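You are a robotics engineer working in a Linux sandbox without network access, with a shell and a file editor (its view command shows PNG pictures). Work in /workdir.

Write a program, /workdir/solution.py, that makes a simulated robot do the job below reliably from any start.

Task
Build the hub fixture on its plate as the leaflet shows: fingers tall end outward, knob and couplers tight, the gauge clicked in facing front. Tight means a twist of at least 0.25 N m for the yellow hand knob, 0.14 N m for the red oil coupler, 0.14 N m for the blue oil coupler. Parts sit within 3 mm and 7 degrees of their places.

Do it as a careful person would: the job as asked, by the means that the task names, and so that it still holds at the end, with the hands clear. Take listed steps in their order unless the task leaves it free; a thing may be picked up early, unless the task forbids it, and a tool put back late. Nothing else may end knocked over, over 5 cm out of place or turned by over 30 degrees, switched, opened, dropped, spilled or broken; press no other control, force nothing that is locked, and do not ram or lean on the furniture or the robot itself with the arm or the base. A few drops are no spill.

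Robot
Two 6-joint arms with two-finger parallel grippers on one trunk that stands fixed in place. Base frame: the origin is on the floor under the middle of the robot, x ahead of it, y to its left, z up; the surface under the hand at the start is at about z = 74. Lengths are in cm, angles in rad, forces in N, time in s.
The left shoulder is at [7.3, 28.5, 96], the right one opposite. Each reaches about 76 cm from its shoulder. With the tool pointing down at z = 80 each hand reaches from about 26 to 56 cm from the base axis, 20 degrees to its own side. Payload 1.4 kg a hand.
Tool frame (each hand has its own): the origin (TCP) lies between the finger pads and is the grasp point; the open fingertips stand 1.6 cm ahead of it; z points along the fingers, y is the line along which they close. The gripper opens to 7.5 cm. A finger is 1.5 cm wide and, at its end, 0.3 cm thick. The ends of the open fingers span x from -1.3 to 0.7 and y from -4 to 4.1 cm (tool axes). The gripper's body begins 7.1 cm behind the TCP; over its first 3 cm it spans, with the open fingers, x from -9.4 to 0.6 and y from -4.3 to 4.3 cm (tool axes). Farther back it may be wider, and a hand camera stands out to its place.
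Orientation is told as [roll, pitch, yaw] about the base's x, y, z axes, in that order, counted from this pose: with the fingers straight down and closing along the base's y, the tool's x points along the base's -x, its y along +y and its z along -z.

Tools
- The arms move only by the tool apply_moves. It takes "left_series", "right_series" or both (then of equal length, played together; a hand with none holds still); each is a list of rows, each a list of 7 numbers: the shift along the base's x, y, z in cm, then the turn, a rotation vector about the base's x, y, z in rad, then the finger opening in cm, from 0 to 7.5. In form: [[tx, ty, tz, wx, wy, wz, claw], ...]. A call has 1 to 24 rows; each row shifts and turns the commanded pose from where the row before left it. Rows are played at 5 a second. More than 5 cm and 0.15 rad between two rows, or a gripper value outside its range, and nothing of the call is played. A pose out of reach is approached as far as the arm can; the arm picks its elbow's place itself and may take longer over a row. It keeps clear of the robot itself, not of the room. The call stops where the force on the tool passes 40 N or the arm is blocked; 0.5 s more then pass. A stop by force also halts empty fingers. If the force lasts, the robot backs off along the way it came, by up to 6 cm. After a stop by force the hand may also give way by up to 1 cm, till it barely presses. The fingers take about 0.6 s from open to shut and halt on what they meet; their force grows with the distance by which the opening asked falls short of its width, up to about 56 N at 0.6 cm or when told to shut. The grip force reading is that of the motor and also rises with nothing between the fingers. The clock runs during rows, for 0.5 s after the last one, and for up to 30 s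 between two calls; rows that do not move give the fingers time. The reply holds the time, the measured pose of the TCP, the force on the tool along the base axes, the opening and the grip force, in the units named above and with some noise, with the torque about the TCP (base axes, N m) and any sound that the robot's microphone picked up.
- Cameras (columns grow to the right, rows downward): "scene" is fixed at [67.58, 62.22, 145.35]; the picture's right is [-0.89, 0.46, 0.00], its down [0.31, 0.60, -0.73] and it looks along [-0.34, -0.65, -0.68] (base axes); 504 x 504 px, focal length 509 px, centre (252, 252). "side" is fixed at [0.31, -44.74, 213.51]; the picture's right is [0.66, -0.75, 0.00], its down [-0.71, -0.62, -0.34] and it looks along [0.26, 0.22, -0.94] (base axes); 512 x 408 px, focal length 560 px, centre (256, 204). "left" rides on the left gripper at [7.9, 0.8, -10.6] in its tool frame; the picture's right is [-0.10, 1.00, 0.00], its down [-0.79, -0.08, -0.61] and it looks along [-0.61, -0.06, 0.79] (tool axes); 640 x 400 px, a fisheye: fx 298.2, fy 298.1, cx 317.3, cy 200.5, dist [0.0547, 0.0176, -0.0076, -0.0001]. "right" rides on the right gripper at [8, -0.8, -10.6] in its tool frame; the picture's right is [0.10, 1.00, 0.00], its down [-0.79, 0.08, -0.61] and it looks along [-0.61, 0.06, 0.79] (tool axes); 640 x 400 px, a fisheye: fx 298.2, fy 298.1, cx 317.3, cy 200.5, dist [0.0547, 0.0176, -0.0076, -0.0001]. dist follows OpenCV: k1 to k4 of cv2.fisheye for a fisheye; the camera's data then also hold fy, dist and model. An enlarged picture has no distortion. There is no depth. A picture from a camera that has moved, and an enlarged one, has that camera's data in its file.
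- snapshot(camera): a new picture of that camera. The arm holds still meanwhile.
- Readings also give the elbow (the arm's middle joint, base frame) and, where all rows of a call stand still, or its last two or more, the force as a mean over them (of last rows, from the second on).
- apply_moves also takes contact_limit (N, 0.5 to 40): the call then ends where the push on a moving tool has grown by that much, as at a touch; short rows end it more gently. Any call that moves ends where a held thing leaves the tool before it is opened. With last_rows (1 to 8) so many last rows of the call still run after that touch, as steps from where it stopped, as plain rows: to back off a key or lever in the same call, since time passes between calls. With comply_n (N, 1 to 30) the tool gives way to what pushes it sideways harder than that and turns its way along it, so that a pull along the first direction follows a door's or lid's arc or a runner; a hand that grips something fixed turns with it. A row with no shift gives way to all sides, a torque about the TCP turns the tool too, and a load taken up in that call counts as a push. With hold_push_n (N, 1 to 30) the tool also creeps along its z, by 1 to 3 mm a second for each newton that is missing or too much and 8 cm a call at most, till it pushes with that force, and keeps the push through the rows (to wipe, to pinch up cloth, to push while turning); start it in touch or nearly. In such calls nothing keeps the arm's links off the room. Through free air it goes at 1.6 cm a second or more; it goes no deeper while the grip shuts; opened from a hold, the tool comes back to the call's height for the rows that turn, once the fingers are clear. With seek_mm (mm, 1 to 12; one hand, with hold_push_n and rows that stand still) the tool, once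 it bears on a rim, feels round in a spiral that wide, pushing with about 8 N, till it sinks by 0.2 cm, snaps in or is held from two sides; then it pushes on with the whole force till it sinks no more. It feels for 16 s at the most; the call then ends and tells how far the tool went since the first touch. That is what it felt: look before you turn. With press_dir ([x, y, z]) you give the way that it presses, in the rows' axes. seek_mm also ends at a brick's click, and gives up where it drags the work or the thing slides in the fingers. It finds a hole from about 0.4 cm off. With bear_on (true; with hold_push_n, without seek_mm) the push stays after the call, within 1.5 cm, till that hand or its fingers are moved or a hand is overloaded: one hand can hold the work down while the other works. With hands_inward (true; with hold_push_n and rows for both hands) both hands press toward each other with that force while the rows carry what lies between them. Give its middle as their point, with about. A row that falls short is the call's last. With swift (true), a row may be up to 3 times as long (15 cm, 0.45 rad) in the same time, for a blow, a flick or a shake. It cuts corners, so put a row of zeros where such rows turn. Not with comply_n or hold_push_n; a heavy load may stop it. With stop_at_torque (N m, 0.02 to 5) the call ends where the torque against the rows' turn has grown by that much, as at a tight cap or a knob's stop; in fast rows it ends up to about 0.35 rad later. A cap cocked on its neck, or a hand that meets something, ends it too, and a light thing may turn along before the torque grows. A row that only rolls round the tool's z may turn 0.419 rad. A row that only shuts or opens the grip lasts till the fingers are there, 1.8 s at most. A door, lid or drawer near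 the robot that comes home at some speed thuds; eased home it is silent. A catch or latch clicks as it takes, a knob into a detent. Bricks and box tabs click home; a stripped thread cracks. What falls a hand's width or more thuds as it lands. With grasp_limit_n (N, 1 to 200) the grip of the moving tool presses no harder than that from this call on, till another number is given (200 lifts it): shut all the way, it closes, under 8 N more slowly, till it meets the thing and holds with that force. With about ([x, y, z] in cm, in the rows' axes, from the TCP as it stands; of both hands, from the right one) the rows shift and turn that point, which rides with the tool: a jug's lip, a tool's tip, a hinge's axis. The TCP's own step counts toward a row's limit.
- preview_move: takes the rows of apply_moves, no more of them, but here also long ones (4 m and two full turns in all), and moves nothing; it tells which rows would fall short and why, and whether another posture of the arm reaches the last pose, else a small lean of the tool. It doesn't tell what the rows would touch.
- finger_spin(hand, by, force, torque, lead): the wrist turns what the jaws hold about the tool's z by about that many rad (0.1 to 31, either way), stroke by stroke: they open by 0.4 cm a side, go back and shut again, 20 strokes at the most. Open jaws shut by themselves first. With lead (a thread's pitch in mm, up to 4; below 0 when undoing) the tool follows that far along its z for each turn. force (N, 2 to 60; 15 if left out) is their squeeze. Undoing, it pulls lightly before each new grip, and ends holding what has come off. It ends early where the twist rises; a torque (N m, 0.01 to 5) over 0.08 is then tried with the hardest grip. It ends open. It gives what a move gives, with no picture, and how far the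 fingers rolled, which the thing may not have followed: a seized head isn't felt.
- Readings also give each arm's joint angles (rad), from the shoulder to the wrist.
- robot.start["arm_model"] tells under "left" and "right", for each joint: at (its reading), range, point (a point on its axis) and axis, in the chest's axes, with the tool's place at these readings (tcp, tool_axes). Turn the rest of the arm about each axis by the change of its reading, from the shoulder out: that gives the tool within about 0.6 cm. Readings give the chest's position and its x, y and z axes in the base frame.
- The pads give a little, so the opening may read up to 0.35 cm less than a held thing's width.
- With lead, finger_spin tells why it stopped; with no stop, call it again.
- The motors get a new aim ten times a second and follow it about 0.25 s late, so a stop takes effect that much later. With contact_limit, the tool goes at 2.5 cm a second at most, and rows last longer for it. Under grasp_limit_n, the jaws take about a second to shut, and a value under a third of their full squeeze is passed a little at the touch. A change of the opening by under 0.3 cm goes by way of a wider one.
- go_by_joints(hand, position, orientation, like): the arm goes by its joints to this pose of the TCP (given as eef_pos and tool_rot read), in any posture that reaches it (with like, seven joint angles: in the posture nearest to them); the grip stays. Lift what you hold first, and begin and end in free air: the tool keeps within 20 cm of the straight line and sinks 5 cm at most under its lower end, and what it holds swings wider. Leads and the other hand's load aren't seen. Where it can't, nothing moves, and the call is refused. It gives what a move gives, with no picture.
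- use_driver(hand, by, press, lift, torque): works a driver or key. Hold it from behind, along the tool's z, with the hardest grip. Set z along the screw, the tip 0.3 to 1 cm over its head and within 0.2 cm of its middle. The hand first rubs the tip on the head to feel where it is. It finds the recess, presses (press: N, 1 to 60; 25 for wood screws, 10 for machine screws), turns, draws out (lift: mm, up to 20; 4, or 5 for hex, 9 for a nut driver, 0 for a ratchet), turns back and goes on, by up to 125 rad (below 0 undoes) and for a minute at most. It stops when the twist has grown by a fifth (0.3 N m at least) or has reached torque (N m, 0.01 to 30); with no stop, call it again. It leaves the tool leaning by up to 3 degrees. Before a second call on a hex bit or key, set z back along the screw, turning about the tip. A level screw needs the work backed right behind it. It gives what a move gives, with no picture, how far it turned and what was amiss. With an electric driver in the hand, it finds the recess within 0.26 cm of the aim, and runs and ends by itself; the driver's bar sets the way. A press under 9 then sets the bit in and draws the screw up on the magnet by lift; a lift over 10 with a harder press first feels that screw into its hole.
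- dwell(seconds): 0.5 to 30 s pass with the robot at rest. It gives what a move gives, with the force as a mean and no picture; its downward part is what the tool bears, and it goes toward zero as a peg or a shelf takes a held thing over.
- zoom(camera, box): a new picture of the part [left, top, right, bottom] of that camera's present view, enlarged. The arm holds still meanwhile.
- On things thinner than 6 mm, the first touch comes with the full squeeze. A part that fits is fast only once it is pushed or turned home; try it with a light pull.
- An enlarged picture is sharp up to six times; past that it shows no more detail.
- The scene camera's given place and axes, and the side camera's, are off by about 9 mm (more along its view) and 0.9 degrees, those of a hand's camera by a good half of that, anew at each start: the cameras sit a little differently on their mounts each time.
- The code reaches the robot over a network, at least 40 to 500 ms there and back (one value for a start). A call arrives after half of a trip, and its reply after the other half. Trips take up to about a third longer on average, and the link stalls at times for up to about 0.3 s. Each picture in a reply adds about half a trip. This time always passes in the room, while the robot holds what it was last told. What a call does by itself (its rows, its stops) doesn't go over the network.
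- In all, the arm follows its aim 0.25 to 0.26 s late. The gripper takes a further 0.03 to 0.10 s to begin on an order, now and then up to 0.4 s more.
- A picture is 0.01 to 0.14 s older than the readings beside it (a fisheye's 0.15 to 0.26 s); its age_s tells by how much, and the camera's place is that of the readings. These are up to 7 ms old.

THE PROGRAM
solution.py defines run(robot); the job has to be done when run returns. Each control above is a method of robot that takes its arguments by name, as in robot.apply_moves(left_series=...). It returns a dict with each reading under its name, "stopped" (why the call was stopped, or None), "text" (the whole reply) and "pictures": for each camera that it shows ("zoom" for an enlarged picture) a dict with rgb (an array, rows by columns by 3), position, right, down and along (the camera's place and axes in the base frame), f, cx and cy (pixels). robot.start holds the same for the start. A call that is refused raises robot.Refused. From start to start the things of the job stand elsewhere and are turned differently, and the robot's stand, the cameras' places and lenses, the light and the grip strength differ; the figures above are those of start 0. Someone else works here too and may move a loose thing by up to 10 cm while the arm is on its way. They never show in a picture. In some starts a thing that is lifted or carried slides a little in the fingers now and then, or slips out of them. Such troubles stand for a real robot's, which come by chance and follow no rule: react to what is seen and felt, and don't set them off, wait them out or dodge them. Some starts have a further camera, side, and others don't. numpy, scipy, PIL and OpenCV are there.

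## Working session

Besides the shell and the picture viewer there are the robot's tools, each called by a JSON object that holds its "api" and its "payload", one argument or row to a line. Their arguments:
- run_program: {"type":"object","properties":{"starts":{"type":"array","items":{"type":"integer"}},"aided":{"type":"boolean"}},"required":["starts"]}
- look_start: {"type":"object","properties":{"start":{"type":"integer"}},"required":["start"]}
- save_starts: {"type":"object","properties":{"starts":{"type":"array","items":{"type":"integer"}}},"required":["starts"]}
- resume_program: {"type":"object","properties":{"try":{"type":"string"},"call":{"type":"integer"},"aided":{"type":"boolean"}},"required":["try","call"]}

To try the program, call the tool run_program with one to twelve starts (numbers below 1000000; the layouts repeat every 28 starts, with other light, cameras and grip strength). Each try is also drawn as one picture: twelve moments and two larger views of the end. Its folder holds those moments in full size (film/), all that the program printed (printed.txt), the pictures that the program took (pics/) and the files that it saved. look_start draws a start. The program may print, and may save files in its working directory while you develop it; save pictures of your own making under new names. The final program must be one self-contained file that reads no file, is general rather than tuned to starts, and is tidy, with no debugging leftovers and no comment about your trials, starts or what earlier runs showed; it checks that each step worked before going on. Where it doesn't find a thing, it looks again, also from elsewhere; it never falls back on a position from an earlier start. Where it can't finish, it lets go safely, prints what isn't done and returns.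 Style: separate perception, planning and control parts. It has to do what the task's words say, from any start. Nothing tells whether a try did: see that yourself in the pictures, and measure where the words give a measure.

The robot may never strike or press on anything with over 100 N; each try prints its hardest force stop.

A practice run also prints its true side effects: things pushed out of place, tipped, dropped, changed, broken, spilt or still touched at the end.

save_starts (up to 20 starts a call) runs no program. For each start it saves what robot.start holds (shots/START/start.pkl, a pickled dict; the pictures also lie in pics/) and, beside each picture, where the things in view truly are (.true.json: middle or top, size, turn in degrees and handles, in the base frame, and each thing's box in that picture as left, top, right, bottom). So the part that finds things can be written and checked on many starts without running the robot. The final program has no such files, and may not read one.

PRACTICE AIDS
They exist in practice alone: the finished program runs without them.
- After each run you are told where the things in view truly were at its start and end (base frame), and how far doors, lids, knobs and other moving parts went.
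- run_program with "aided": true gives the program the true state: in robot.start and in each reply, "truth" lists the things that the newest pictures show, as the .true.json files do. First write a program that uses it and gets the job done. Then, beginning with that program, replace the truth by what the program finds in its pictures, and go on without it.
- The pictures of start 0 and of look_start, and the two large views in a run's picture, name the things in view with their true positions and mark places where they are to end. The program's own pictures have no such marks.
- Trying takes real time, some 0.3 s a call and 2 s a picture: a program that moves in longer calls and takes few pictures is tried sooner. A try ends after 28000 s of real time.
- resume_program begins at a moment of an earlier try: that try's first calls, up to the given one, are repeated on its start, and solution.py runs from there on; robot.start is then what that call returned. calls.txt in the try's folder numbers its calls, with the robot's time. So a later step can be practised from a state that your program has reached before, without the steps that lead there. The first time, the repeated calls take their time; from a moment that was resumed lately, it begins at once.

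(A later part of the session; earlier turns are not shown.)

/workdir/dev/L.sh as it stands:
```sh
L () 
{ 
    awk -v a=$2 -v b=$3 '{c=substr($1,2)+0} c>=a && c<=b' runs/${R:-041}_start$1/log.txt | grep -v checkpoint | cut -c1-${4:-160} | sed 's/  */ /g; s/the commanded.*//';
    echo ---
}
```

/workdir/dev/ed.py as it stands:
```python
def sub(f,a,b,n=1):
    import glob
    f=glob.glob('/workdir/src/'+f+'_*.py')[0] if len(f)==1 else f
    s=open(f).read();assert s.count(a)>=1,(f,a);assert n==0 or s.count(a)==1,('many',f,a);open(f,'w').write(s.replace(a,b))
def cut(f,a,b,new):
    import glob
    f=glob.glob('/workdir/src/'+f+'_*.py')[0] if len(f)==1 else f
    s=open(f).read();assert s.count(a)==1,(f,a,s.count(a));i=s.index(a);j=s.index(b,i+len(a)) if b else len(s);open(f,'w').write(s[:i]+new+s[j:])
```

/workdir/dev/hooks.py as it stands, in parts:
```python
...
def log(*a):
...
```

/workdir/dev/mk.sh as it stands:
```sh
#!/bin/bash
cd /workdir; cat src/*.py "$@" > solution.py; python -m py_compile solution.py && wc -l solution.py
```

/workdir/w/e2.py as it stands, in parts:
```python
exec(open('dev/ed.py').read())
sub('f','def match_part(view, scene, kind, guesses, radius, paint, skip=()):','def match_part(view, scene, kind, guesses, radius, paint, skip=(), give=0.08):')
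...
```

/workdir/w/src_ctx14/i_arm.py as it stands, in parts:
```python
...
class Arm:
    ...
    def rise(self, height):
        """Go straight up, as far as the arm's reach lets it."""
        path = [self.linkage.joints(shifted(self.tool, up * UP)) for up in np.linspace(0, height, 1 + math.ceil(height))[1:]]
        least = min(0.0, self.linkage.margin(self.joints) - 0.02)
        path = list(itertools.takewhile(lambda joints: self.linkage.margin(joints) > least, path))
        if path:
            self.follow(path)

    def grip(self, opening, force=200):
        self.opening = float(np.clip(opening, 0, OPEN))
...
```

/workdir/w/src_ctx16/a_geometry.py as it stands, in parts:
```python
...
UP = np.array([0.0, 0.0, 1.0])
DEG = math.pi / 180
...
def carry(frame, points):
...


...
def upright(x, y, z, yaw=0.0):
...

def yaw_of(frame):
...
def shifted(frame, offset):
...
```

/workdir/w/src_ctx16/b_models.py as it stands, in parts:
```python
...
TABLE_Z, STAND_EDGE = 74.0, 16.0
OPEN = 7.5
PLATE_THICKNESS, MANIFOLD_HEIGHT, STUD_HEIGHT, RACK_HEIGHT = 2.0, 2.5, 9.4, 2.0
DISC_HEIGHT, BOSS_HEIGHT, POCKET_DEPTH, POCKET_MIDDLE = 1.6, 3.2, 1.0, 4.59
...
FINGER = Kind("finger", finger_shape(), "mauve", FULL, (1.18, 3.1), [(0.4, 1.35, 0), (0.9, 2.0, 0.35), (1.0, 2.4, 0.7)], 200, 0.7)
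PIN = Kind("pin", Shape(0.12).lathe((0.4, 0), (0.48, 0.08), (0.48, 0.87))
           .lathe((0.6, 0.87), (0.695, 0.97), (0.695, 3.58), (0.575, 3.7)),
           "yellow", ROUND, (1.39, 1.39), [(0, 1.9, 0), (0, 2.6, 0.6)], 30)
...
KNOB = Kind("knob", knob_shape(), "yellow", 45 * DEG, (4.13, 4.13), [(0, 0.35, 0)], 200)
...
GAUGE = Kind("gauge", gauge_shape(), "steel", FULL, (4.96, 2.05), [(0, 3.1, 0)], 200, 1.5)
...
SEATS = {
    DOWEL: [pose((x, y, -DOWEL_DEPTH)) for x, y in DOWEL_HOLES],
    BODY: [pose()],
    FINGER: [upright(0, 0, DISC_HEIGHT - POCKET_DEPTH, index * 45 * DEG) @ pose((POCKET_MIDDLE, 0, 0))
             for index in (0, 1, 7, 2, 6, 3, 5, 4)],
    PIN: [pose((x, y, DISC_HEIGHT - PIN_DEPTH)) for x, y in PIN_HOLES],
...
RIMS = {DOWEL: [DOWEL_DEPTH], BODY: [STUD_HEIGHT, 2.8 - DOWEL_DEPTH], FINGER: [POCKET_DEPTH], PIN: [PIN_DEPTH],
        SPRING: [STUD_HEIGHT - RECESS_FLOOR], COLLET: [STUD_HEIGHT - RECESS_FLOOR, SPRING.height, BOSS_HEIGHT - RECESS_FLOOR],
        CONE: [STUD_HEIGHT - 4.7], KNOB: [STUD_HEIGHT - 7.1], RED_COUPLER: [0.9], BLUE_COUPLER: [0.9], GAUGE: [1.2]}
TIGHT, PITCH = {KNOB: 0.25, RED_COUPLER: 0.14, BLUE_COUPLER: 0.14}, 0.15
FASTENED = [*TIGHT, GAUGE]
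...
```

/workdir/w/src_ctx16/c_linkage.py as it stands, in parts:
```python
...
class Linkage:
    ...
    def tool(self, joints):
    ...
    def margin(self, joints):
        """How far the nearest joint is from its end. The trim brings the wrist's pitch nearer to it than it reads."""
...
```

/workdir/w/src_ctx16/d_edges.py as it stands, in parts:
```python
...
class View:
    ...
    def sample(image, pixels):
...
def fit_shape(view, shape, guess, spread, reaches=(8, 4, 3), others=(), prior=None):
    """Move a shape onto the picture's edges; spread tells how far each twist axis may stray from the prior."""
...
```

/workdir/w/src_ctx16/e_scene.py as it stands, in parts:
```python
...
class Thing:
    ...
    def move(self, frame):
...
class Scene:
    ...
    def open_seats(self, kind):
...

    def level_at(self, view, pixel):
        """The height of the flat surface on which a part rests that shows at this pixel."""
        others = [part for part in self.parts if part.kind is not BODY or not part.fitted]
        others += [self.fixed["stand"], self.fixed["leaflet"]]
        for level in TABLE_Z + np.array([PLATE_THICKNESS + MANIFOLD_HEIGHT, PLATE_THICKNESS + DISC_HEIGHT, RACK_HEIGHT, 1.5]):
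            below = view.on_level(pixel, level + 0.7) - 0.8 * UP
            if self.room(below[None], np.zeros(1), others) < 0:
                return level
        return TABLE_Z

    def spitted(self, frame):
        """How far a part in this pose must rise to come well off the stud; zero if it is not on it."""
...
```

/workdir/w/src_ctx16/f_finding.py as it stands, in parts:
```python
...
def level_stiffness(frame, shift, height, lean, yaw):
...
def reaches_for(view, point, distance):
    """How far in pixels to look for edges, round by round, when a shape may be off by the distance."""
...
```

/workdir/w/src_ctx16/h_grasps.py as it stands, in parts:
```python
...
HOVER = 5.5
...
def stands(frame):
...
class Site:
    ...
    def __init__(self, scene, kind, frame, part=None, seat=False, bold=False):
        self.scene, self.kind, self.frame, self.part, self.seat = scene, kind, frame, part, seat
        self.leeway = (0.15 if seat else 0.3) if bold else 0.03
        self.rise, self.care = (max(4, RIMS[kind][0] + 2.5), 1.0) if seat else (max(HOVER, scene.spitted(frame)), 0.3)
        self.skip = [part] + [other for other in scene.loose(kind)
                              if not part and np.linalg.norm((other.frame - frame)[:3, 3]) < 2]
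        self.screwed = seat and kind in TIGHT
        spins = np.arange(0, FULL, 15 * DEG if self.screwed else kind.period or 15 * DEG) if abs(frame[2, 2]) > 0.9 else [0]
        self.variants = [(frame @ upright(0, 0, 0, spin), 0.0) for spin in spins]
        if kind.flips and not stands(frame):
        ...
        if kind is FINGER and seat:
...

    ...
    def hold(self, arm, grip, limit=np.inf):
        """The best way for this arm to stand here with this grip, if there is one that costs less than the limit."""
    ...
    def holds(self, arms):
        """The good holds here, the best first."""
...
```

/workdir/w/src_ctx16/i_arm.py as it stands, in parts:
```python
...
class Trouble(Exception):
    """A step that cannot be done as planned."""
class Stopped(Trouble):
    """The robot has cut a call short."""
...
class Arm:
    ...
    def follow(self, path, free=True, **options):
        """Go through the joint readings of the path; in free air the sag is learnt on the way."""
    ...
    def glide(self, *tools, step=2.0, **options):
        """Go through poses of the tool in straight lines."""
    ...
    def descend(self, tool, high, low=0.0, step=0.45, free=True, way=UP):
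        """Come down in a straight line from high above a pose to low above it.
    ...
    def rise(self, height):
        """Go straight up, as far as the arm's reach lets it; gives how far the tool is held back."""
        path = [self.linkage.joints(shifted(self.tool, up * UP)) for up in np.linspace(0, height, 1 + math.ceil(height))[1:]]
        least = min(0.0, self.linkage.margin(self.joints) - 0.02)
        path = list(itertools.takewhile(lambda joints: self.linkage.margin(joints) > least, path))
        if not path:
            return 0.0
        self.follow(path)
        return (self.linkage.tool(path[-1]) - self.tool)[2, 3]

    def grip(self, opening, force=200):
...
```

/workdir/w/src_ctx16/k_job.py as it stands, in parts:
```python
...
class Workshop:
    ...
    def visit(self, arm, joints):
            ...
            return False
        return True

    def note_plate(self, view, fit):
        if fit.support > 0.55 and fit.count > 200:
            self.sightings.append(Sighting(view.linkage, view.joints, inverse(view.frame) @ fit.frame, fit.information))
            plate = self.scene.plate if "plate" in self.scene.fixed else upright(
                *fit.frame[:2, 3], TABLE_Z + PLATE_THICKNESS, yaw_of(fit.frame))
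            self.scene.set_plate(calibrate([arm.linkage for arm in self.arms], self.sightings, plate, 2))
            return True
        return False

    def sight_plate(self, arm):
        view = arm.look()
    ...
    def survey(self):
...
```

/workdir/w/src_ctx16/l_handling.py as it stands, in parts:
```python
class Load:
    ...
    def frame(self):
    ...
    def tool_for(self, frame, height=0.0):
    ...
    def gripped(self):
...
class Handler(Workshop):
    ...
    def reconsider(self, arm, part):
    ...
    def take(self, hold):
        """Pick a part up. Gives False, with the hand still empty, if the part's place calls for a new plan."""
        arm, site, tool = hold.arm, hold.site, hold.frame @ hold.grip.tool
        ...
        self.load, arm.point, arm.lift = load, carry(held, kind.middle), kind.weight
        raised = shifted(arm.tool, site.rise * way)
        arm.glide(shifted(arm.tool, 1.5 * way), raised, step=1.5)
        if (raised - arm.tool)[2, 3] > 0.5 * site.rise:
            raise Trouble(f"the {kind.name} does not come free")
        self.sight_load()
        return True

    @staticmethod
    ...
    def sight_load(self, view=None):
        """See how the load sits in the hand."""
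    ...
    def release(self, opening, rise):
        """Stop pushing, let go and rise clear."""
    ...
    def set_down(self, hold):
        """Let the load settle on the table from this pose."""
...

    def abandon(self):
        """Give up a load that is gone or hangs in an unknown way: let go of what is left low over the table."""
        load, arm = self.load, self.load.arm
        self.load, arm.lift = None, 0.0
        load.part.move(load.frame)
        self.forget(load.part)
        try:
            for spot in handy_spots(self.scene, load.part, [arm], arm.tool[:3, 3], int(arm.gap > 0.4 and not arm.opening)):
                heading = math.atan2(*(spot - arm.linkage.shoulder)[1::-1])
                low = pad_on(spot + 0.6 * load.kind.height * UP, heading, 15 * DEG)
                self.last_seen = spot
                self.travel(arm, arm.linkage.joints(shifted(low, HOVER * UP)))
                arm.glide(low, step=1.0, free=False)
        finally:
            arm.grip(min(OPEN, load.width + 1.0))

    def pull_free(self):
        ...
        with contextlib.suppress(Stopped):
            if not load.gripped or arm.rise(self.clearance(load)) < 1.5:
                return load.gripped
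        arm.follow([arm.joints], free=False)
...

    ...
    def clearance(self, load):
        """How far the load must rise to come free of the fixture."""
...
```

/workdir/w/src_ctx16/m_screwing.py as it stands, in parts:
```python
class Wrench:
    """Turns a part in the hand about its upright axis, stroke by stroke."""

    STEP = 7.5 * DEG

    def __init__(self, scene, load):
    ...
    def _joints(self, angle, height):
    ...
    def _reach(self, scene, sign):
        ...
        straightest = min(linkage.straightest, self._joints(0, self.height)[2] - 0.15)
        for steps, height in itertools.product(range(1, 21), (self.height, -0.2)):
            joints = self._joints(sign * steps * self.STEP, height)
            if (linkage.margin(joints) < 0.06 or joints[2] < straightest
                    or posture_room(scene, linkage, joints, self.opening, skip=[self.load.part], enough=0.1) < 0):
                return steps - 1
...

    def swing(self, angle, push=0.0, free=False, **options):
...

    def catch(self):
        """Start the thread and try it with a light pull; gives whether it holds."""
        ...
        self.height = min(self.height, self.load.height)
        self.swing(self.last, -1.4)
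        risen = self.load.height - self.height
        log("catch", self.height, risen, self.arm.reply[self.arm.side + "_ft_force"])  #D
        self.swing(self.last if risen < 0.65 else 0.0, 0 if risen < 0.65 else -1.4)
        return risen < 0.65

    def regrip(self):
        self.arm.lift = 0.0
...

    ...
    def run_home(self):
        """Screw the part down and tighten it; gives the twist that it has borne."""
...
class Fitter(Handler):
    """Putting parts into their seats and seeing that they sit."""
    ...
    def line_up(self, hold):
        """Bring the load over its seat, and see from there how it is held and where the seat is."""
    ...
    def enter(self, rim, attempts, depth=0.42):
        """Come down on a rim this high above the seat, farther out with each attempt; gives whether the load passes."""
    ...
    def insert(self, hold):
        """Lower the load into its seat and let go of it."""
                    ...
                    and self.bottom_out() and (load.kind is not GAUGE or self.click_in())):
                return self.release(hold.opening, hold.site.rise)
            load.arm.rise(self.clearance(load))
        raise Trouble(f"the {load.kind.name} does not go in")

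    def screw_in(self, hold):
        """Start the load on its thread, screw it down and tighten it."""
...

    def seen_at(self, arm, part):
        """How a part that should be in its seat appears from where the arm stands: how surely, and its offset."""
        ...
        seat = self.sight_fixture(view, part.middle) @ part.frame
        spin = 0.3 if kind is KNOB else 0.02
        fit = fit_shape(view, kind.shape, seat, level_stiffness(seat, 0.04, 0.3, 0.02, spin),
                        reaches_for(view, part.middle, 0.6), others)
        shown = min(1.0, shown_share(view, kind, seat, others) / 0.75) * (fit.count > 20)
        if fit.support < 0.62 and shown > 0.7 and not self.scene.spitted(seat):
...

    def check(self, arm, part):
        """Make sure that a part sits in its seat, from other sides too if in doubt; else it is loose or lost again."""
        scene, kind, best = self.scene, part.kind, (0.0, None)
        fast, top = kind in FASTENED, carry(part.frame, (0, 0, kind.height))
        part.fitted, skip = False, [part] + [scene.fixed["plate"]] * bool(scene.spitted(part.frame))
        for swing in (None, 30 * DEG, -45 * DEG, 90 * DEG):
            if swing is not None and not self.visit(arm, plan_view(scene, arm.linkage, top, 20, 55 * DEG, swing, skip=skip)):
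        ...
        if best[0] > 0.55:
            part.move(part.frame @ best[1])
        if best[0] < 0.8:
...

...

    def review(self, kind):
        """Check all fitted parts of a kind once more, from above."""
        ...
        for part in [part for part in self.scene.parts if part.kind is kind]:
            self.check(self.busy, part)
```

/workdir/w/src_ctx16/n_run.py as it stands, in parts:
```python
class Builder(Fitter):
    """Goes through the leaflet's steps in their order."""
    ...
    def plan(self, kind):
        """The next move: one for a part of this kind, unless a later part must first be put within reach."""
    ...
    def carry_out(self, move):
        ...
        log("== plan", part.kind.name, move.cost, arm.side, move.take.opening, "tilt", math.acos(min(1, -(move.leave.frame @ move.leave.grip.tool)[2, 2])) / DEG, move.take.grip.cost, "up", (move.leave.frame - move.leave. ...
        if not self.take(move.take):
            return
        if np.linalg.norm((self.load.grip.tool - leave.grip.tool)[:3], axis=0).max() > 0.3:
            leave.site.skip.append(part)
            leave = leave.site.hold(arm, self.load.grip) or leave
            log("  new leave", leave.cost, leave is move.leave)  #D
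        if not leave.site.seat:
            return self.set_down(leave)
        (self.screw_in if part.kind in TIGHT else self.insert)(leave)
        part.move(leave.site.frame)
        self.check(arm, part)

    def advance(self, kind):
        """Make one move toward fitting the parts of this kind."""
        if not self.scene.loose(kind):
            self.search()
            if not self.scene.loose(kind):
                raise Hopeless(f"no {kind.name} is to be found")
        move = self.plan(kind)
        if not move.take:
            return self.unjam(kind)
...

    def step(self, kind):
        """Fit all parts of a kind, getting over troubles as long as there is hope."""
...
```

```bash
cd /workdir && cat > w/e16a.py <<'EOF'
exec(open('dev/ed.py').read())
# arm
sub('i','''        """Go straight up, as far as the arm's reach lets it; gives how far the tool is held back."""
        path = [self.linkage.joints(shifted(self.tool, up * UP)) for up in np.linspace(0, height, 1 + math.ceil(height))[1:]]
''','''        """Go straight up, as far as the arm's reach lets it; gives whether the tool has come along."""
        start, ups = self.tool, np.linspace(0, height, 1 + math.ceil(height))[1:]
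        path = [self.linkage.joints(shifted(start, up * UP)) for up in ups]
''')
sub('i','''        if not path:
            return 0.0
        self.follow(path)
        return (self.linkage.tool(path[-1]) - self.tool)[2, 3]
''','''        if path:
            self.follow(path)
        return not path or (self.tool - start)[2, 3] > 0.4 * ups[len(path) - 1]
''')
# handling
sub('l','''            if not load.gripped or arm.rise(self.clearance(load)) < 1.5:
''','''            if not load.gripped or arm.rise(self.clearance(load)) and self.scene.spitted(load.frame) < 1.5:
''')
sub('l','''        """Pick a part up. Gives False, with the hand still empty, if the part's place calls for a new plan."""''',
'''        """Grip a part. Gives False, with the hand still empty, if the part's place calls for a new plan."""''')
sub('l','''        raised = shifted(arm.tool, site.rise * way)
        arm.glide(shifted(arm.tool, 1.5 * way), raised, step=1.5)
        if (raised - arm.tool)[2, 3] > 0.5 * site.rise:
            raise Trouble(f"the {kind.name} does not come free")
        self.sight_load()
        return True
''','''        return True

    def lift_off(self, site):
        """Raise the load from the site where it was gripped."""
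        arm = self.load.arm
        way = site.way(arm.tool)
        raised = shifted(arm.tool, site.rise * way)
        arm.glide(shifted(arm.tool, 1.5 * way), raised, step=1.5)
        if (raised - arm.tool)[2, 3] > 0.5 * site.rise:
            raise Trouble(f"the {site.kind.name} does not come free")
        self.sight_load()
''')
sub('h','''np.linalg.norm((other.frame - frame)[:3, 3]) < 2]''','''np.linalg.norm((other.frame - frame)[:3, 3]) < 2.5]''')
# screwing
sub('m','''    STEP = 7.5 * DEG
''','''    STEP, PULL = 7.5 * DEG, 1.4
''')
sub('m','''        for steps, height in itertools.product(range(1, 21), (self.height, -0.2)):
            joints = self._joints(sign * steps * self.STEP, height)
            if (linkage.margin(joints) < 0.06 or joints[2] < straightest
''','''        for steps, height in itertools.product(range(1, 21), (self.height, -0.2)):
            joints, pulled = (self._joints(sign * steps * self.STEP, height + up) for up in (0, self.PULL))
            if (min(linkage.margin(joints) - 0.06, linkage.margin(pulled), joints[2] - straightest) < 0
''')
sub('m','''        self.swing(self.last, -1.4)
''','''        self.swing(self.last, -self.PULL)
''')
sub('m','''0 if risen < 0.65 else -1.4)''','''0 if risen < 0.65 else -self.PULL)''')
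cut('m','''    def screw_in(self, hold):''','''    def seen_at(self''','''    def start_thread(self, hold):
        """Bring the load onto its thread; gives the wrench for it once the thread holds."""
        load, arm = self.load, self.load.arm
        for round_ in range(4):
            self.line_up(hold)
            for attempt in range(3 * round_, 3 * round_ + 3):
                self.enter(RIMS[load.kind][0], [attempt], 0.26)
                arm.glide(load.tool_for(load.seat), step=0.4, free=False)
                wrench = Wrench(self.scene, load)
                if wrench.catch():
                    return wrench
            arm.rise(self.clearance(load))
        raise Trouble(f"the thread of the {load.kind.name} does not catch")

    def resume_thread(self):
        """The wrench for a load that has been gripped on its own thread, if that holds."""
        load = self.load
        seat = self.scene.seat_below(load.kind, load.frame)
        if load.kind not in TIGHT or seat is None or not stands(load.frame):
            return None
        load.seat = upright(*load.frame[:2, 3], seat[2, 3], yaw_of(load.frame))
        wrench = Wrench(self.scene, load)
        return wrench if wrench.catch() else None

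    def screw_down(self, wrench):
        """Screw the load down, tighten it and let go of it."""
        print(f"{self.load.kind.name} tightened to {wrench.run_home():.2f} N m")
        wrench.arm.grip(wrench.opening)
        self.load = None
        wrench.arm.rise(HOVER)

''')
sub('m','''        spin = 0.3 if kind is KNOB else 0.02
        fit = fit_shape(view, kind.shape, seat, level_stiffness(seat, 0.04, 0.3, 0.02, spin),
                        reaches_for(view, part.middle, 0.6), others)
''','''        spins, spread = (np.arange(0, kind.period, 15 * DEG), 0.15) if kind is KNOB else ([0], 0.02)
        fit = max((fit_shape(view, kind.shape, seat @ upright(0, 0, 0, spin), level_stiffness(seat, 0.04, 0.3, 0.02, spread),
                             reaches_for(view, part.middle, 0.6), others) for spin in spins), key=lambda fit: fit.support)
''')
cut('m','''    def abandon(self):''','''    def review(self''','''    def abandon(self):
        """Give up the load; one that was lost right over its seat may well have slid into it."""
        load, part = self.load, self.load.part
        seat = self.scene.seat_below(load.kind, load.frame)
        super().abandon()
        if seat is not None:
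            fast = load.kind in FASTENED
            load.arm.rise(self.clearance(load))
            part.move(shifted(seat, fast * 0.5 * RIMS[load.kind][0] * UP))
            self.scene.parts.append(part)
            with contextlib.suppress(Trouble):
                (self.reconsider if fast else self.check)(load.arm, part)

''')
sub('e','''    def level_at(self''','''    def seat_below(self, kind, frame):
        """The open seat over which a part in this pose stands, if there is one."""
        return next((seat for seat in self.open_seats(kind) if np.linalg.norm((seat - frame)[:2, 3]) < 1.5), None)

    def level_at(self''')
cut('n','''        if not self.take(move.take):''','''    def advance(self''','''        if not self.take(move.take):
            return
        wrench = self.resume_thread()
        if not wrench:
            self.lift_off(move.take.site)
            if np.linalg.norm((self.load.grip.tool - leave.grip.tool)[:3], axis=0).max() > 0.3:
                leave.site.skip.append(part)
                leave = leave.site.hold(arm, self.load.grip) or leave
                log("  new leave", leave.cost, leave is move.leave)  #D
            if not leave.site.seat:
                return self.set_down(leave)
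        seat = self.scene.seat_below(part.kind, self.load.frame) if wrench else leave.site.frame
        if part.kind in TIGHT:
            self.screw_down(wrench or self.start_thread(leave))
        else:
            self.insert(leave)
        part.move(seat)
        self.check(arm, part)

''')
EOF
python w/e16a.py && sed -n 36,65p src/n_run.py
```

```text
                return
        for part in self.scene.loose(kind):
            self.forget(part)
        raise Hopeless(f"no way is found to bring a {kind.name} to its place")

    def carry_out(self, move):
        """Take a part and leave it on the table or in its seat."""
        arm, part, leave = move.take.arm, move.take.site.part, move.leave
        log("== plan", part.kind.name, move.cost, arm.side, move.take.opening, "tilt", math.acos(min(1, -(move.leave.frame @ move.leave.grip.tool)[2, 2])) / DEG, move.take.grip.cost, "up", (move.leave.frame - move.leave.site.frame)[2, 3], "roll", lean_of(move.leave.frame) / DEG, "direct" if move.leave.site.seat else "relay", part.frame[:3, 3], lean_of(part.frame) / DEG)  #D
        if not self.take(move.take):
            return
        wrench = self.resume_thread()
        if not wrench:
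            self.lift_off(move.take.site)
            if np.linalg.norm((self.load.grip.tool - leave.grip.tool)[:3], axis=0).max() > 0.3:
                leave.site.skip.append(part)
                leave = leave.site.hold(arm, self.load.grip) or leave
                log("  new leave", leave.cost, leave is move.leave)  #D
            if not leave.site.seat:
                return self.set_down(leave)
        seat = self.scene.seat_below(part.kind, self.load.frame) if wrench else leave.site.frame
        if part.kind in TIGHT:
            self.screw_down(wrench or self.start_thread(leave))
        else:
            self.insert(leave)
        part.move(seat)
        self.check(arm, part)

    def advance(self, kind):
        """Make one move toward fitting the parts of this kind."""
```

```bash
cd /workdir && cat > w/e16b.py <<'EOF'
exec(open('dev/ed.py').read())
sub('l','''            if not load.gripped or arm.rise(self.clearance(load)) and''','''            if arm.gap < EMPTY or arm.rise(self.clearance(load)) and''')
sub('l','''int(arm.gap > 0.4 and not arm.opening)''','''int(arm.gap > EMPTY and not arm.opening)''')
sub('b','''OPEN = 7.5
''','''OPEN, EMPTY = 7.5, 0.4
''')
cut('m','''    def catch(self):''','''    def regrip(self''','''    def holds(self, angle):
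        """Try the thread with a light pull at this angle; gives whether it holds."""
        self.height = min(self.height, self.load.height)
        self.swing(angle, -self.PULL)
        held = self.load.height - self.height < 0.65
        log("catch", self.height, self.load.height - self.height, self.arm.reply[self.arm.side + "_ft_force"])  #D
        self.swing(*((angle, 0.0) if held else (0.0, -self.PULL)))
        return held

    def catch(self):
        """Start the thread; gives whether it holds."""
        self.swing(min(self.first, self.last + 75 * DEG), 0.6)
        self.swing(self.last, 0.7)
        return self.holds(self.last)

''')
sub('m','''                return self.release(hold.opening, hold.site.rise)
''','''                self.release(hold.opening, hold.site.rise)
                return self.check(load.arm, load.part, hold.site.frame)
''')
cut('m','''    def start_thread(self''','''    def seen_at(self''','''    def screw_in(self, hold):
        """Start the load on its thread and screw it down."""
        load, arm = self.load, self.load.arm
        for round_ in range(4):
            self.line_up(hold)
            for attempt in range(3 * round_, 3 * round_ + 3):
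                self.enter(RIMS[load.kind][0], [attempt], 0.26)
                arm.glide(load.tool_for(load.seat), step=0.4, free=False)
                wrench = Wrench(self.scene, load)
                if wrench.catch():
                    return self.screw_down(wrench, hold.site.frame)
            arm.rise(self.clearance(load))
        raise Trouble(f"the thread of the {load.kind.name} does not catch")

    def screw_on(self):
        """Go on with a load that has been gripped on its own thread; gives whether it is such a one."""
        load, seat = self.load, self.scene.seat_below(self.load.kind, self.load.frame)
        if load.kind not in TIGHT or seat is None or not stands(load.frame):
            return False
        load.seat = upright(*load.frame[:2, 3], seat[2, 3], yaw_of(load.frame))
        wrench = Wrench(self.scene, load)
        if not wrench.holds(0.0):
            return False
        self.screw_down(wrench, seat)
        return True

    def screw_down(self, wrench, seat):
        """Run the load home, tighten it and let go of it."""
        load = self.load
        print(f"{load.kind.name} tightened to {wrench.run_home():.2f} N m")
        load.arm.grip(wrench.opening)
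        self.load = None
        load.arm.rise(HOVER)
        self.check(load.arm, load.part, seat)

''')
sub('m','''    def check(self, arm, part):
        """Make sure that a part sits in its seat, from other sides too if in doubt; else it is loose or lost again."""
        scene, kind, best = self.scene, part.kind, (0.0, None)
        fast, top = kind in FASTENED, carry(part.frame, (0, 0, kind.height))
        part.fitted, skip = False, [part] + [scene.fixed["plate"]] * bool(scene.spitted(part.frame))
''','''    def check(self, arm, part, seat):
        """Make sure that a part sits in its seat, from other sides too if in doubt; else it is loose or lost again."""
        scene, kind, best = self.scene, part.kind, (0.0, None)
        fast, top = kind in FASTENED, carry(seat, (0, 0, kind.height))
        part.fitted, skip = False, [part] + [scene.fixed["plate"]] * bool(scene.spitted(seat))
        part.move(seat)
''')
sub('m','''            part.move(part.frame @ best[1])''','''            part.move(seat @ best[1])''')
cut('m','''    def abandon(self):''','''    def review(self''','''    def abandon(self):
        """Give up the load; one that was lost right over its seat may well be on it or have slid into it."""
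        load, part = self.load, self.load.part
        seat = self.scene.seat_below(load.kind, load.frame)
        super().abandon()
        if seat is None:
            return
        load.arm.rise(self.clearance(load))
        part.move(shifted(seat, 0.5 * RIMS[load.kind][0] * UP))
        self.scene.parts.append(part)
        with contextlib.suppress(Trouble):
            if load.kind in FASTENED:
                self.reconsider(load.arm, part)
            else:
                self.check(load.arm, part, seat)

''')
sub('m','''            self.check(self.busy, part)''','''            self.check(self.busy, part, part.frame)''')
cut('n','''        if not self.take(move.take):''','''    def advance(self''','''        if not self.take(move.take) or self.screw_on():
            return
        self.lift_off(move.take.site)
        if np.linalg.norm((self.load.grip.tool - leave.grip.tool)[:3], axis=0).max() > 0.3:
            leave.site.skip.append(part)
            leave = leave.site.hold(arm, self.load.grip) or leave
            log("  new leave", leave.cost, leave is move.leave)  #D
        if not leave.site.seat:
            self.set_down(leave)
        elif part.kind in TIGHT:
            self.screw_in(leave)
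        else:
            self.insert(leave)

''')
EOF
python w/e16b.py && grep -n "check(" src/*.py && cat > dev/screwtest.py <<'EOF'
import random
_rng=random.Random(int(os.getcwd().split('start')[-1]))
_modes={k:_rng.sample(['rim','caught','mid','tight'],2) for k in TIGHT};_modes[GAUGE]=['rim']
def build(self):
    self.survey()
    for kind in SEATS:
        if kind not in (FINGER,PIN): self.step(kind)
Builder.build=build
def _due(kind,mode):
    if _modes[kind][:1]==[mode]:
        _modes[kind].pop(0);log('FORCE',kind.name,mode);return True
_enter=Fitter.enter
def enter(self,rim,attempts,depth=0.42):
    load=self.load
    if load.kind in _modes and _due(load.kind,'rim'):
        load.arm.descend(load.tool_for(load.seat),rim+1.0,rim+0.1,free=False)
        if _rng.random()<0.7: _enter(self,rim,attempts,depth)
        load.arm.grip(min(OPEN,load.width+0.8));load.arm.rise(load.kind.height+1);load.arm.grip(0);raise Stopped('DROP')
    return _enter(self,rim,attempts,depth)
Fitter.enter=enter
_catch=Wrench.catch
def catch(self):
    r=_catch(self)
    if r and _due(self.load.kind,'caught'): raise Trouble('FORCED')
    return r
Wrench.catch=catch
_stroke=Wrench.stroke
def stroke(self):
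    if self.height<0.45 and _due(self.load.kind,'mid'):
        self.arm.grip(self.opening);raise Trouble('FORCED')
    return _stroke(self)
Wrench.stroke=stroke
_tighten=Wrench.tighten
def tighten(self):
    r=_tighten(self)
    if _due(self.load.kind,'tight'): raise Trouble('FORCED')
    return r
Wrench.tighten=tighten
EOF
dev/mk.sh dev/hooks.py dev/screwtest.py
```

```text
src/m_screwing.py:221:                return self.check(load.arm, load.part, hold.site.frame)
src/m_screwing.py:258:        self.check(load.arm, load.part, seat)
src/m_screwing.py:277:    def check(self, arm, part, seat):
src/m_screwing.py:314:                self.check(load.arm, part, seat)
src/m_screwing.py:320:            self.check(self.busy, part, part.frame)
2971 solution.py
```

{"api": "run_program", "payload": {
  "starts": [172,173,176,178,181],
  "aided": true
}}

```text
start 172: the program ran to its end; ended at 1326 s after 618 calls; force stops 0; side effects: none; picture: runs/057_start172/film.png
truly, at the start (base frame, cm): steel dowel middle [31.8, 4.0, 75.4], turned -31.0 degrees; brass stop pin middle [34.7, 23.0, 75.8], turned 113.0 degrees; steel dowel middle [41.7, -14.6, 75.4], turned 122.0 degrees; brass stop pin middle [36.1, 27.1, 75.8], turned -161.0 degrees; grey fixture body middle [60.8, 20.5, 75.6], turned 89.0 degrees; rest finger middle [46.1, -15.7, 75.7], turned 22.0 degrees; rest finger middle [47.7, -24.7, 75.7], turned 2.0 degrees; rest finger middle [57.9, -15.1, 75.7], turned 41.0 degrees; rest finger middle [61.4, -30.6, 75.7], turned 44.0 degrees; rest finger middle [51.0, -17.6, 75.7], turned 20.0 degrees; rest finger middle [64.2, -25.4, 75.7], turned -6.0 degrees; rest finger middle [67.3, -18.5, 75.7], turned 35.0 degrees; rest finger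 middle [48.4, -30.0, 75.7], turned -27.0 degrees; red spring middle [49.4, 17.7, 75.1], turned 147.0 degrees; slotted collet middle [61.6, 34.6, 75.7], turned 160.0 degrees; black spreader cone middle [39.9, 38.2, 75.2], turned -112.0 degrees
truly, at the end (base frame, cm): steel dowel middle [50.4, 9.1, 76.0], turned 89.0 degrees; brass stop pin middle [34.7, 23.0, 75.8], turned 113.0 degrees; steel dowel middle [54.6, -1.1, 76.0], turned 124.0 degrees; brass stop pin middle [36.1, 27.1, 75.8], turned -161.0 degrees; grey fixture body middle [52.5, 4.0, 77.6], turned 90.0 degrees; rest finger middle [46.1, -15.7, 75.7], turned 22.0 degrees; rest finger middle [47.7, -24.7, 75.7], turned 2.0 degrees; rest finger middle [57.9, -15.1, 75.7], turned 41.0 degrees; rest finger middle [61.4, -30.6, 75.7], turned 44.0 degrees; rest finger middle [51.0, -17.6, 75.7], turned 20.0 degrees; rest finger middle [64.2, -25.4, 75.7], turned -6.0 degrees; rest finger middle [67.3, -18.5, 75.7], turned 35.0 degrees; rest finger middle [48.4, -30.0, 75.7], turned -27.0 degrees; red spring middle [52.4, 4.0, 79.5], turned 126.0 degrees; slotted collet middle [52.5, 4.0, 80.1], turned 129.0 degrees; black spreader cone middle [52.5, 4.0, 81.9], turned -156.0 degrees
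knob: FORCED
knob tightened to 0.50 N m
red coupler: FORCED
red coupler: FORCED
red coupler tightened to 0.55 N m
blue coupler: FORCED
blue coupler: FORCED
blue coupler tightened to 0.51 N m
gauge: DROP
not done: 8 x finger, 2 x pin

start 173: the program ran to its end; ended at 1358 s after 686 calls; force stops 0; side effects: none; picture: runs/057_start173/film.png
truly, at the start (base frame, cm): steel dowel middle [35.7, 39.6, 75.4], turned -167.0 degrees; brass stop pin middle [33.7, 21.6, 75.8], turned 156.0 degrees; steel dowel middle [31.8, 5.3, 75.4], turned -164.0 degrees; brass stop pin middle [66.7, -5.2, 75.8], turned -32.0 degrees; grey fixture body middle [61.3, 28.0, 75.6], turned -91.0 degrees; rest finger middle [48.5, -14.0, 75.7], turned 7.0 degrees; rest finger middle [50.4, -23.8, 75.7], turned -33.0 degrees; rest finger middle [48.8, -29.2, 75.7], turned 6.0 degrees; rest finger middle [44.1, -20.4, 75.7], turned 27.0 degrees; rest finger middle [53.3, -18.9, 75.7], turned 23.0 degrees; rest finger middle [44.1, -25.3, 75.7], turned 31.0 degrees; rest finger middle [56.2, -26.4, 75.7], turned 1.0 degrees; rest finger middle [59.5, -23.0, 75.7], turned -25.0 degrees; red spring middle [42.0, -4.2, 75.1], turned 63.0 degrees; slotted collet middle [48.1, 19.6, 75.7], turned 174.0 degrees; black spreader cone middle [41.0, 20.9, 75.2], turned -6.0 degrees
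truly, at the end (base frame, cm): steel dowel middle [50.4, 9.1, 76.0], turned 177.0 degrees; brass stop pin middle [33.7, 21.6, 75.8], turned 156.0 degrees; steel dowel middle [54.6, -1.1, 76.0], turned 165.0 degrees; brass stop pin middle [66.7, -5.2, 75.8], turned -32.0 degrees; grey fixture body middle [52.5, 4.0, 77.6], turned -90.0 degrees; rest finger middle [48.5, -14.0, 75.7], turned 7.0 degrees; rest finger middle [50.4, -23.8, 75.7], turned -33.0 degrees; rest finger middle [48.8, -29.2, 75.7], turned 6.0 degrees; rest finger middle [44.1, -20.4, 75.7], turned 27.0 degrees; rest finger middle [53.3, -18.9, 75.7], turned 23.0 degrees; rest finger middle [44.1, -25.3, 75.7], turned 31.0 degrees; rest finger middle [56.2, -26.4, 75.7], turned 1.0 degrees; rest finger middle [59.5, -23.0, 75.7], turned -25.0 degrees; red spring middle [52.5, 4.0, 79.5], turned 39.0 degrees; slotted collet middle [52.5, 4.0, 80.1], turned 159.0 degrees; black spreader cone middle [52.5, 4.0, 81.9], turned -21.0 degrees
knob: FORCED
knob tightened to 0.48 N m
red coupler: FORCED
red coupler tightened to 0.39 N m
blue coupler: FORCED
blue coupler: FORCED
blue coupler tightened to 0.33 N m
gauge: DROP
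not done: 8 x finger, 2 x pin

start 176: the program ran to its end; ended at 4229 s after 2096 calls; force stops 0; side effects: none; picture: runs/057_start176/film.png
truly, at the start (base frame, cm): steel dowel middle [64.6, -1.8, 75.4], turned -90.0 degrees; brass stop pin middle [41.0, -23.5, 75.8], turned 144.0 degrees; steel dowel middle [31.2, -18.3, 75.4], turned -109.0 degrees; brass stop pin middle [66.2, -5.7, 75.8], turned -76.0 degrees; grey fixture body middle [49.9, 6.9, 75.6], turned 67.0 degrees; rest finger middle [60.9, -32.6, 75.7], turned -29.0 degrees; rest finger middle [54.1, -30.4, 75.7], turned -3.0 degrees; rest finger middle [49.9, -43.4, 75.7], turned -16.0 degrees; rest finger middle [44.9, -36.7, 75.7], turned 13.0 degrees; rest finger middle [44.5, -30.8, 75.7], turned 3.0 degrees; rest finger middle [62.6, -38.9, 75.7], turned -10.0 degrees; rest finger middle [56.3, -43.0, 75.7], turned -12.0 degrees; rest finger middle [56.5, -50.7, 75.7], turned 2.0 degrees; red spring middle [38.1, 5.1, 75.1], turned 84.0 degrees; slotted collet middle [31.9, -4.8, 75.7], turned -169.0 degrees; black spreader cone middle [39.4, 21.1, 75.2], turned 171.0 degrees
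truly, at the end (base frame, cm): steel dowel middle [50.4, -5.9, 76.0], turned -76.0 degrees; brass stop pin middle [41.0, -23.5, 75.8], turned 144.0 degrees; steel dowel middle [54.6, -16.1, 76.0], turned -123.0 degrees; brass stop pin middle [66.2, -5.7, 75.8], turned -76.0 degrees; grey fixture body middle [52.6, -11.0, 79.0], turned 103.0 degrees; rest finger middle [60.9, -32.6, 75.7], turned -29.0 degrees; rest finger middle [54.1, -30.4, 75.7], turned -3.0 degrees; rest finger middle [49.3, -43.1, 75.7], turned -20.0 degrees; rest finger middle [44.9, -36.7, 75.7], turned 13.0 degrees; rest finger middle [44.5, -30.8, 75.7], turned 3.0 degrees; rest finger middle [62.6, -38.9, 75.7], turned -10.0 degrees; rest finger middle [56.3, -43.0, 75.7], turned -12.0 degrees; rest finger middle [56.5, -50.7, 75.7], turned 2.0 degrees; red spring middle [52.6, -11.0, 80.9], turned 78.0 degrees; slotted collet middle [50.5, -65.0, 75.7], turned -161.0 degrees; black spreader cone middle [39.4, 21.1, 75.2], turned 171.0 degrees
collet: the collet does not go in
collet: the collet does not go in
collet: the collet does not go in
collet: the collet does not go in
collet: the collet does not go in
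collet: the collet does not go in
collet: the collet does not go in
collet: the collet does not go in
collet: the collet does not go in
collet: the collet does not go in
collet: the collet does not go in
collet: the collet does not go in
collet: the collet does not go in
collet: the collet does not go in
collet: the collet does not go in
collet: the collet does not go in
collet: the collet does not go in
collet: the collet does not go in
collet: the collet does not go in
collet: the collet does not go in
collet: the collet does not go in
collet: the collet does not go in
giving up on the collet
not done: 8 x finger, 2 x pin, 1 x collet, 1 x cone, 1 x knob, 1 x red coupler, 1 x blue coupler, 1 x gauge

start 178: the program ran to its end; ended at 1438 s after 655 calls; force stops 0; side effects: none; picture: runs/057_start178/film.png
truly, at the start (base frame, cm): steel dowel middle [45.0, -5.3, 75.4], turned -100.0 degrees; brass stop pin middle [62.1, -25.7, 75.8], turned 74.0 degrees; steel dowel middle [48.6, -36.6, 75.4], turned 141.0 degrees; brass stop pin middle [30.5, -27.5, 75.8], turned -24.0 degrees; grey fixture body middle [55.6, 2.7, 75.6], turned 103.0 degrees; rest finger middle [43.1, -40.3, 75.7], turned -18.0 degrees; rest finger middle [55.5, -34.8, 75.7], turned 34.0 degrees; rest finger middle [39.2, -44.5, 75.7], turned 24.0 degrees; rest finger middle [37.2, -53.3, 75.7], turned 22.0 degrees; rest finger middle [57.8, -41.0, 75.7], turned -10.0 degrees; rest finger middle [44.0, -49.0, 75.7], turned -18.0 degrees; rest finger middle [61.1, -48.8, 75.7], turned 15.0 degrees; rest finger middle [51.6, -49.0, 75.7], turned -30.0 degrees; red spring middle [54.0, 24.9, 75.1], turned -14.0 degrees; slotted collet middle [61.9, 25.6, 75.7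], turned -166.0 degrees; black spreader cone middle [29.3, 2.2, 75.2], turned 131.0 degrees
truly, at the end (base frame, cm): steel dowel middle [45.4, -10.9, 76.0], turned -163.0 degrees; brass stop pin middle [62.1, -25.7, 75.8], turned 74.0 degrees; steel dowel middle [49.6, -21.1, 76.0], turned 169.0 degrees; brass stop pin middle [30.5, -27.5, 75.8], turned -24.0 degrees; grey fixture body middle [47.5, -16.0, 77.6], turned 90.0 degrees; rest finger middle [43.1, -40.3, 75.7], turned -18.0 degrees; rest finger middle [55.5, -34.8, 75.7], turned 34.0 degrees; rest finger middle [39.2, -44.5, 75.7], turned 24.0 degrees; rest finger middle [37.2, -53.3, 75.7], turned 22.0 degrees; rest finger middle [57.8, -41.0, 75.7], turned -10.0 degrees; rest finger middle [44.0, -49.0, 75.7], turned -18.0 degrees; rest finger middle [61.1, -48.8, 75.7], turned 15.0 degrees; rest finger middle [51.6, -49.0, 75.7], turned -30.0 degrees; red spring middle [47.5, -15.9, 79.5], turned -58.0 degrees; slotted collet middle [47.5, -16.0, 80.1], turned 149.0 degrees; black spreader cone middle [47.5, -16.0, 81.9], turned 86.0 degrees
knob: DROP
knob: FORCED
knob tightened to 0.45 N m
red coupler: FORCED
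red coupler: FORCED
red coupler tightened to 0.45 N m
blue coupler: FORCED
blue coupler: FORCED
blue coupler tightened to 0.40 N m
gauge: DROP
gauge: the gauge does not go in
not done: 8 x finger, 2 x pin

start 181: the program ran to its end; ended at 1759 s after 781 calls; force stops 0; side effects: none; picture: runs/057_start181/film.png
truly, at the start (base frame, cm): steel dowel middle [37.4, 10.6, 75.4], turned 142.0 degrees; brass stop pin middle [46.6, 19.5, 75.8], turned 119.0 degrees; steel dowel middle [45.2, 6.3, 75.4], turned -165.0 degrees; brass stop pin middle [68.5, 2.0, 75.8], turned -152.0 degrees; grey fixture body middle [57.7, 28.4, 75.6], turned 87.0 degrees; rest finger middle [48.8, -17.3, 75.7], turned 1.0 degrees; rest finger middle [64.8, -10.6, 75.7], turned -2.0 degrees; rest finger middle [53.0, -10.7, 75.7], turned -11.0 degrees; rest finger middle [49.4, -22.2, 75.7], turned -9.0 degrees; rest finger middle [54.5, -16.0, 75.7], turned 15.0 degrees; rest finger middle [55.8, -22.2, 75.7], turned 17.0 degrees; rest finger middle [60.9, -20.3, 75.7], turned -11.0 degrees; rest finger middle [61.9, -33.5, 75.7], turned 44.0 degrees; red spring middle [39.0, 31.2, 75.1], turned 80.0 degrees; slotted collet middle [37.3, 18.8, 75.7], turned -178.0 degrees; black spreader cone middle [48.5, 41.0, 75.2], turned -143.0 degrees
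truly, at the end (base frame, cm): steel dowel middle [59.6, 3.9, 76.0], turned 112.0 degrees; brass stop pin middle [46.6, 19.5, 75.8], turned 119.0 degrees; steel dowel middle [55.4, 14.1, 76.0], turned -150.0 degrees; brass stop pin middle [45.6, -36.9, 75.8], turned 130.0 degrees; grey fixture body middle [57.5, 9.0, 77.6], turned 90.0 degrees; rest finger middle [48.8, -17.3, 75.7], turned 1.0 degrees; rest finger middle [64.8, -10.6, 75.7], turned -2.0 degrees; rest finger middle [53.0, -10.7, 75.7], turned -11.0 degrees; rest finger middle [49.4, -22.2, 75.7], turned -9.0 degrees; rest finger middle [54.5, -16.0, 75.7], turned 15.0 degrees; rest finger middle [55.8, -22.2, 75.7], turned 17.0 degrees; rest finger middle [60.9, -20.3, 75.7], turned -11.0 degrees; rest finger middle [61.9, -33.5, 75.7], turned 44.0 degrees; red spring middle [57.4, 9.0, 79.5], turned 68.0 degrees; slotted collet middle [57.5, 9.0, 80.1], turned -178.0 degrees; black spreader cone middle [57.5, 9.0, 81.9], turned -173.0 degrees
dowel: the pin cannot be put there as it is held
knob: the fingers do not get round the knob
knob: a pose is out of the left arm's reach
knob: DROP
knob: FORCED
knob tightened to 0.59 N m
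red coupler: FORCED
red coupler tightened to 0.43 N m
blue coupler: FORCED
blue coupler: FORCED
blue coupler tightened to 0.43 N m
gauge: DROP
gauge: the gauge does not go in
the gauge is not where it was
not done: 8 x finger, 2 x pin
```

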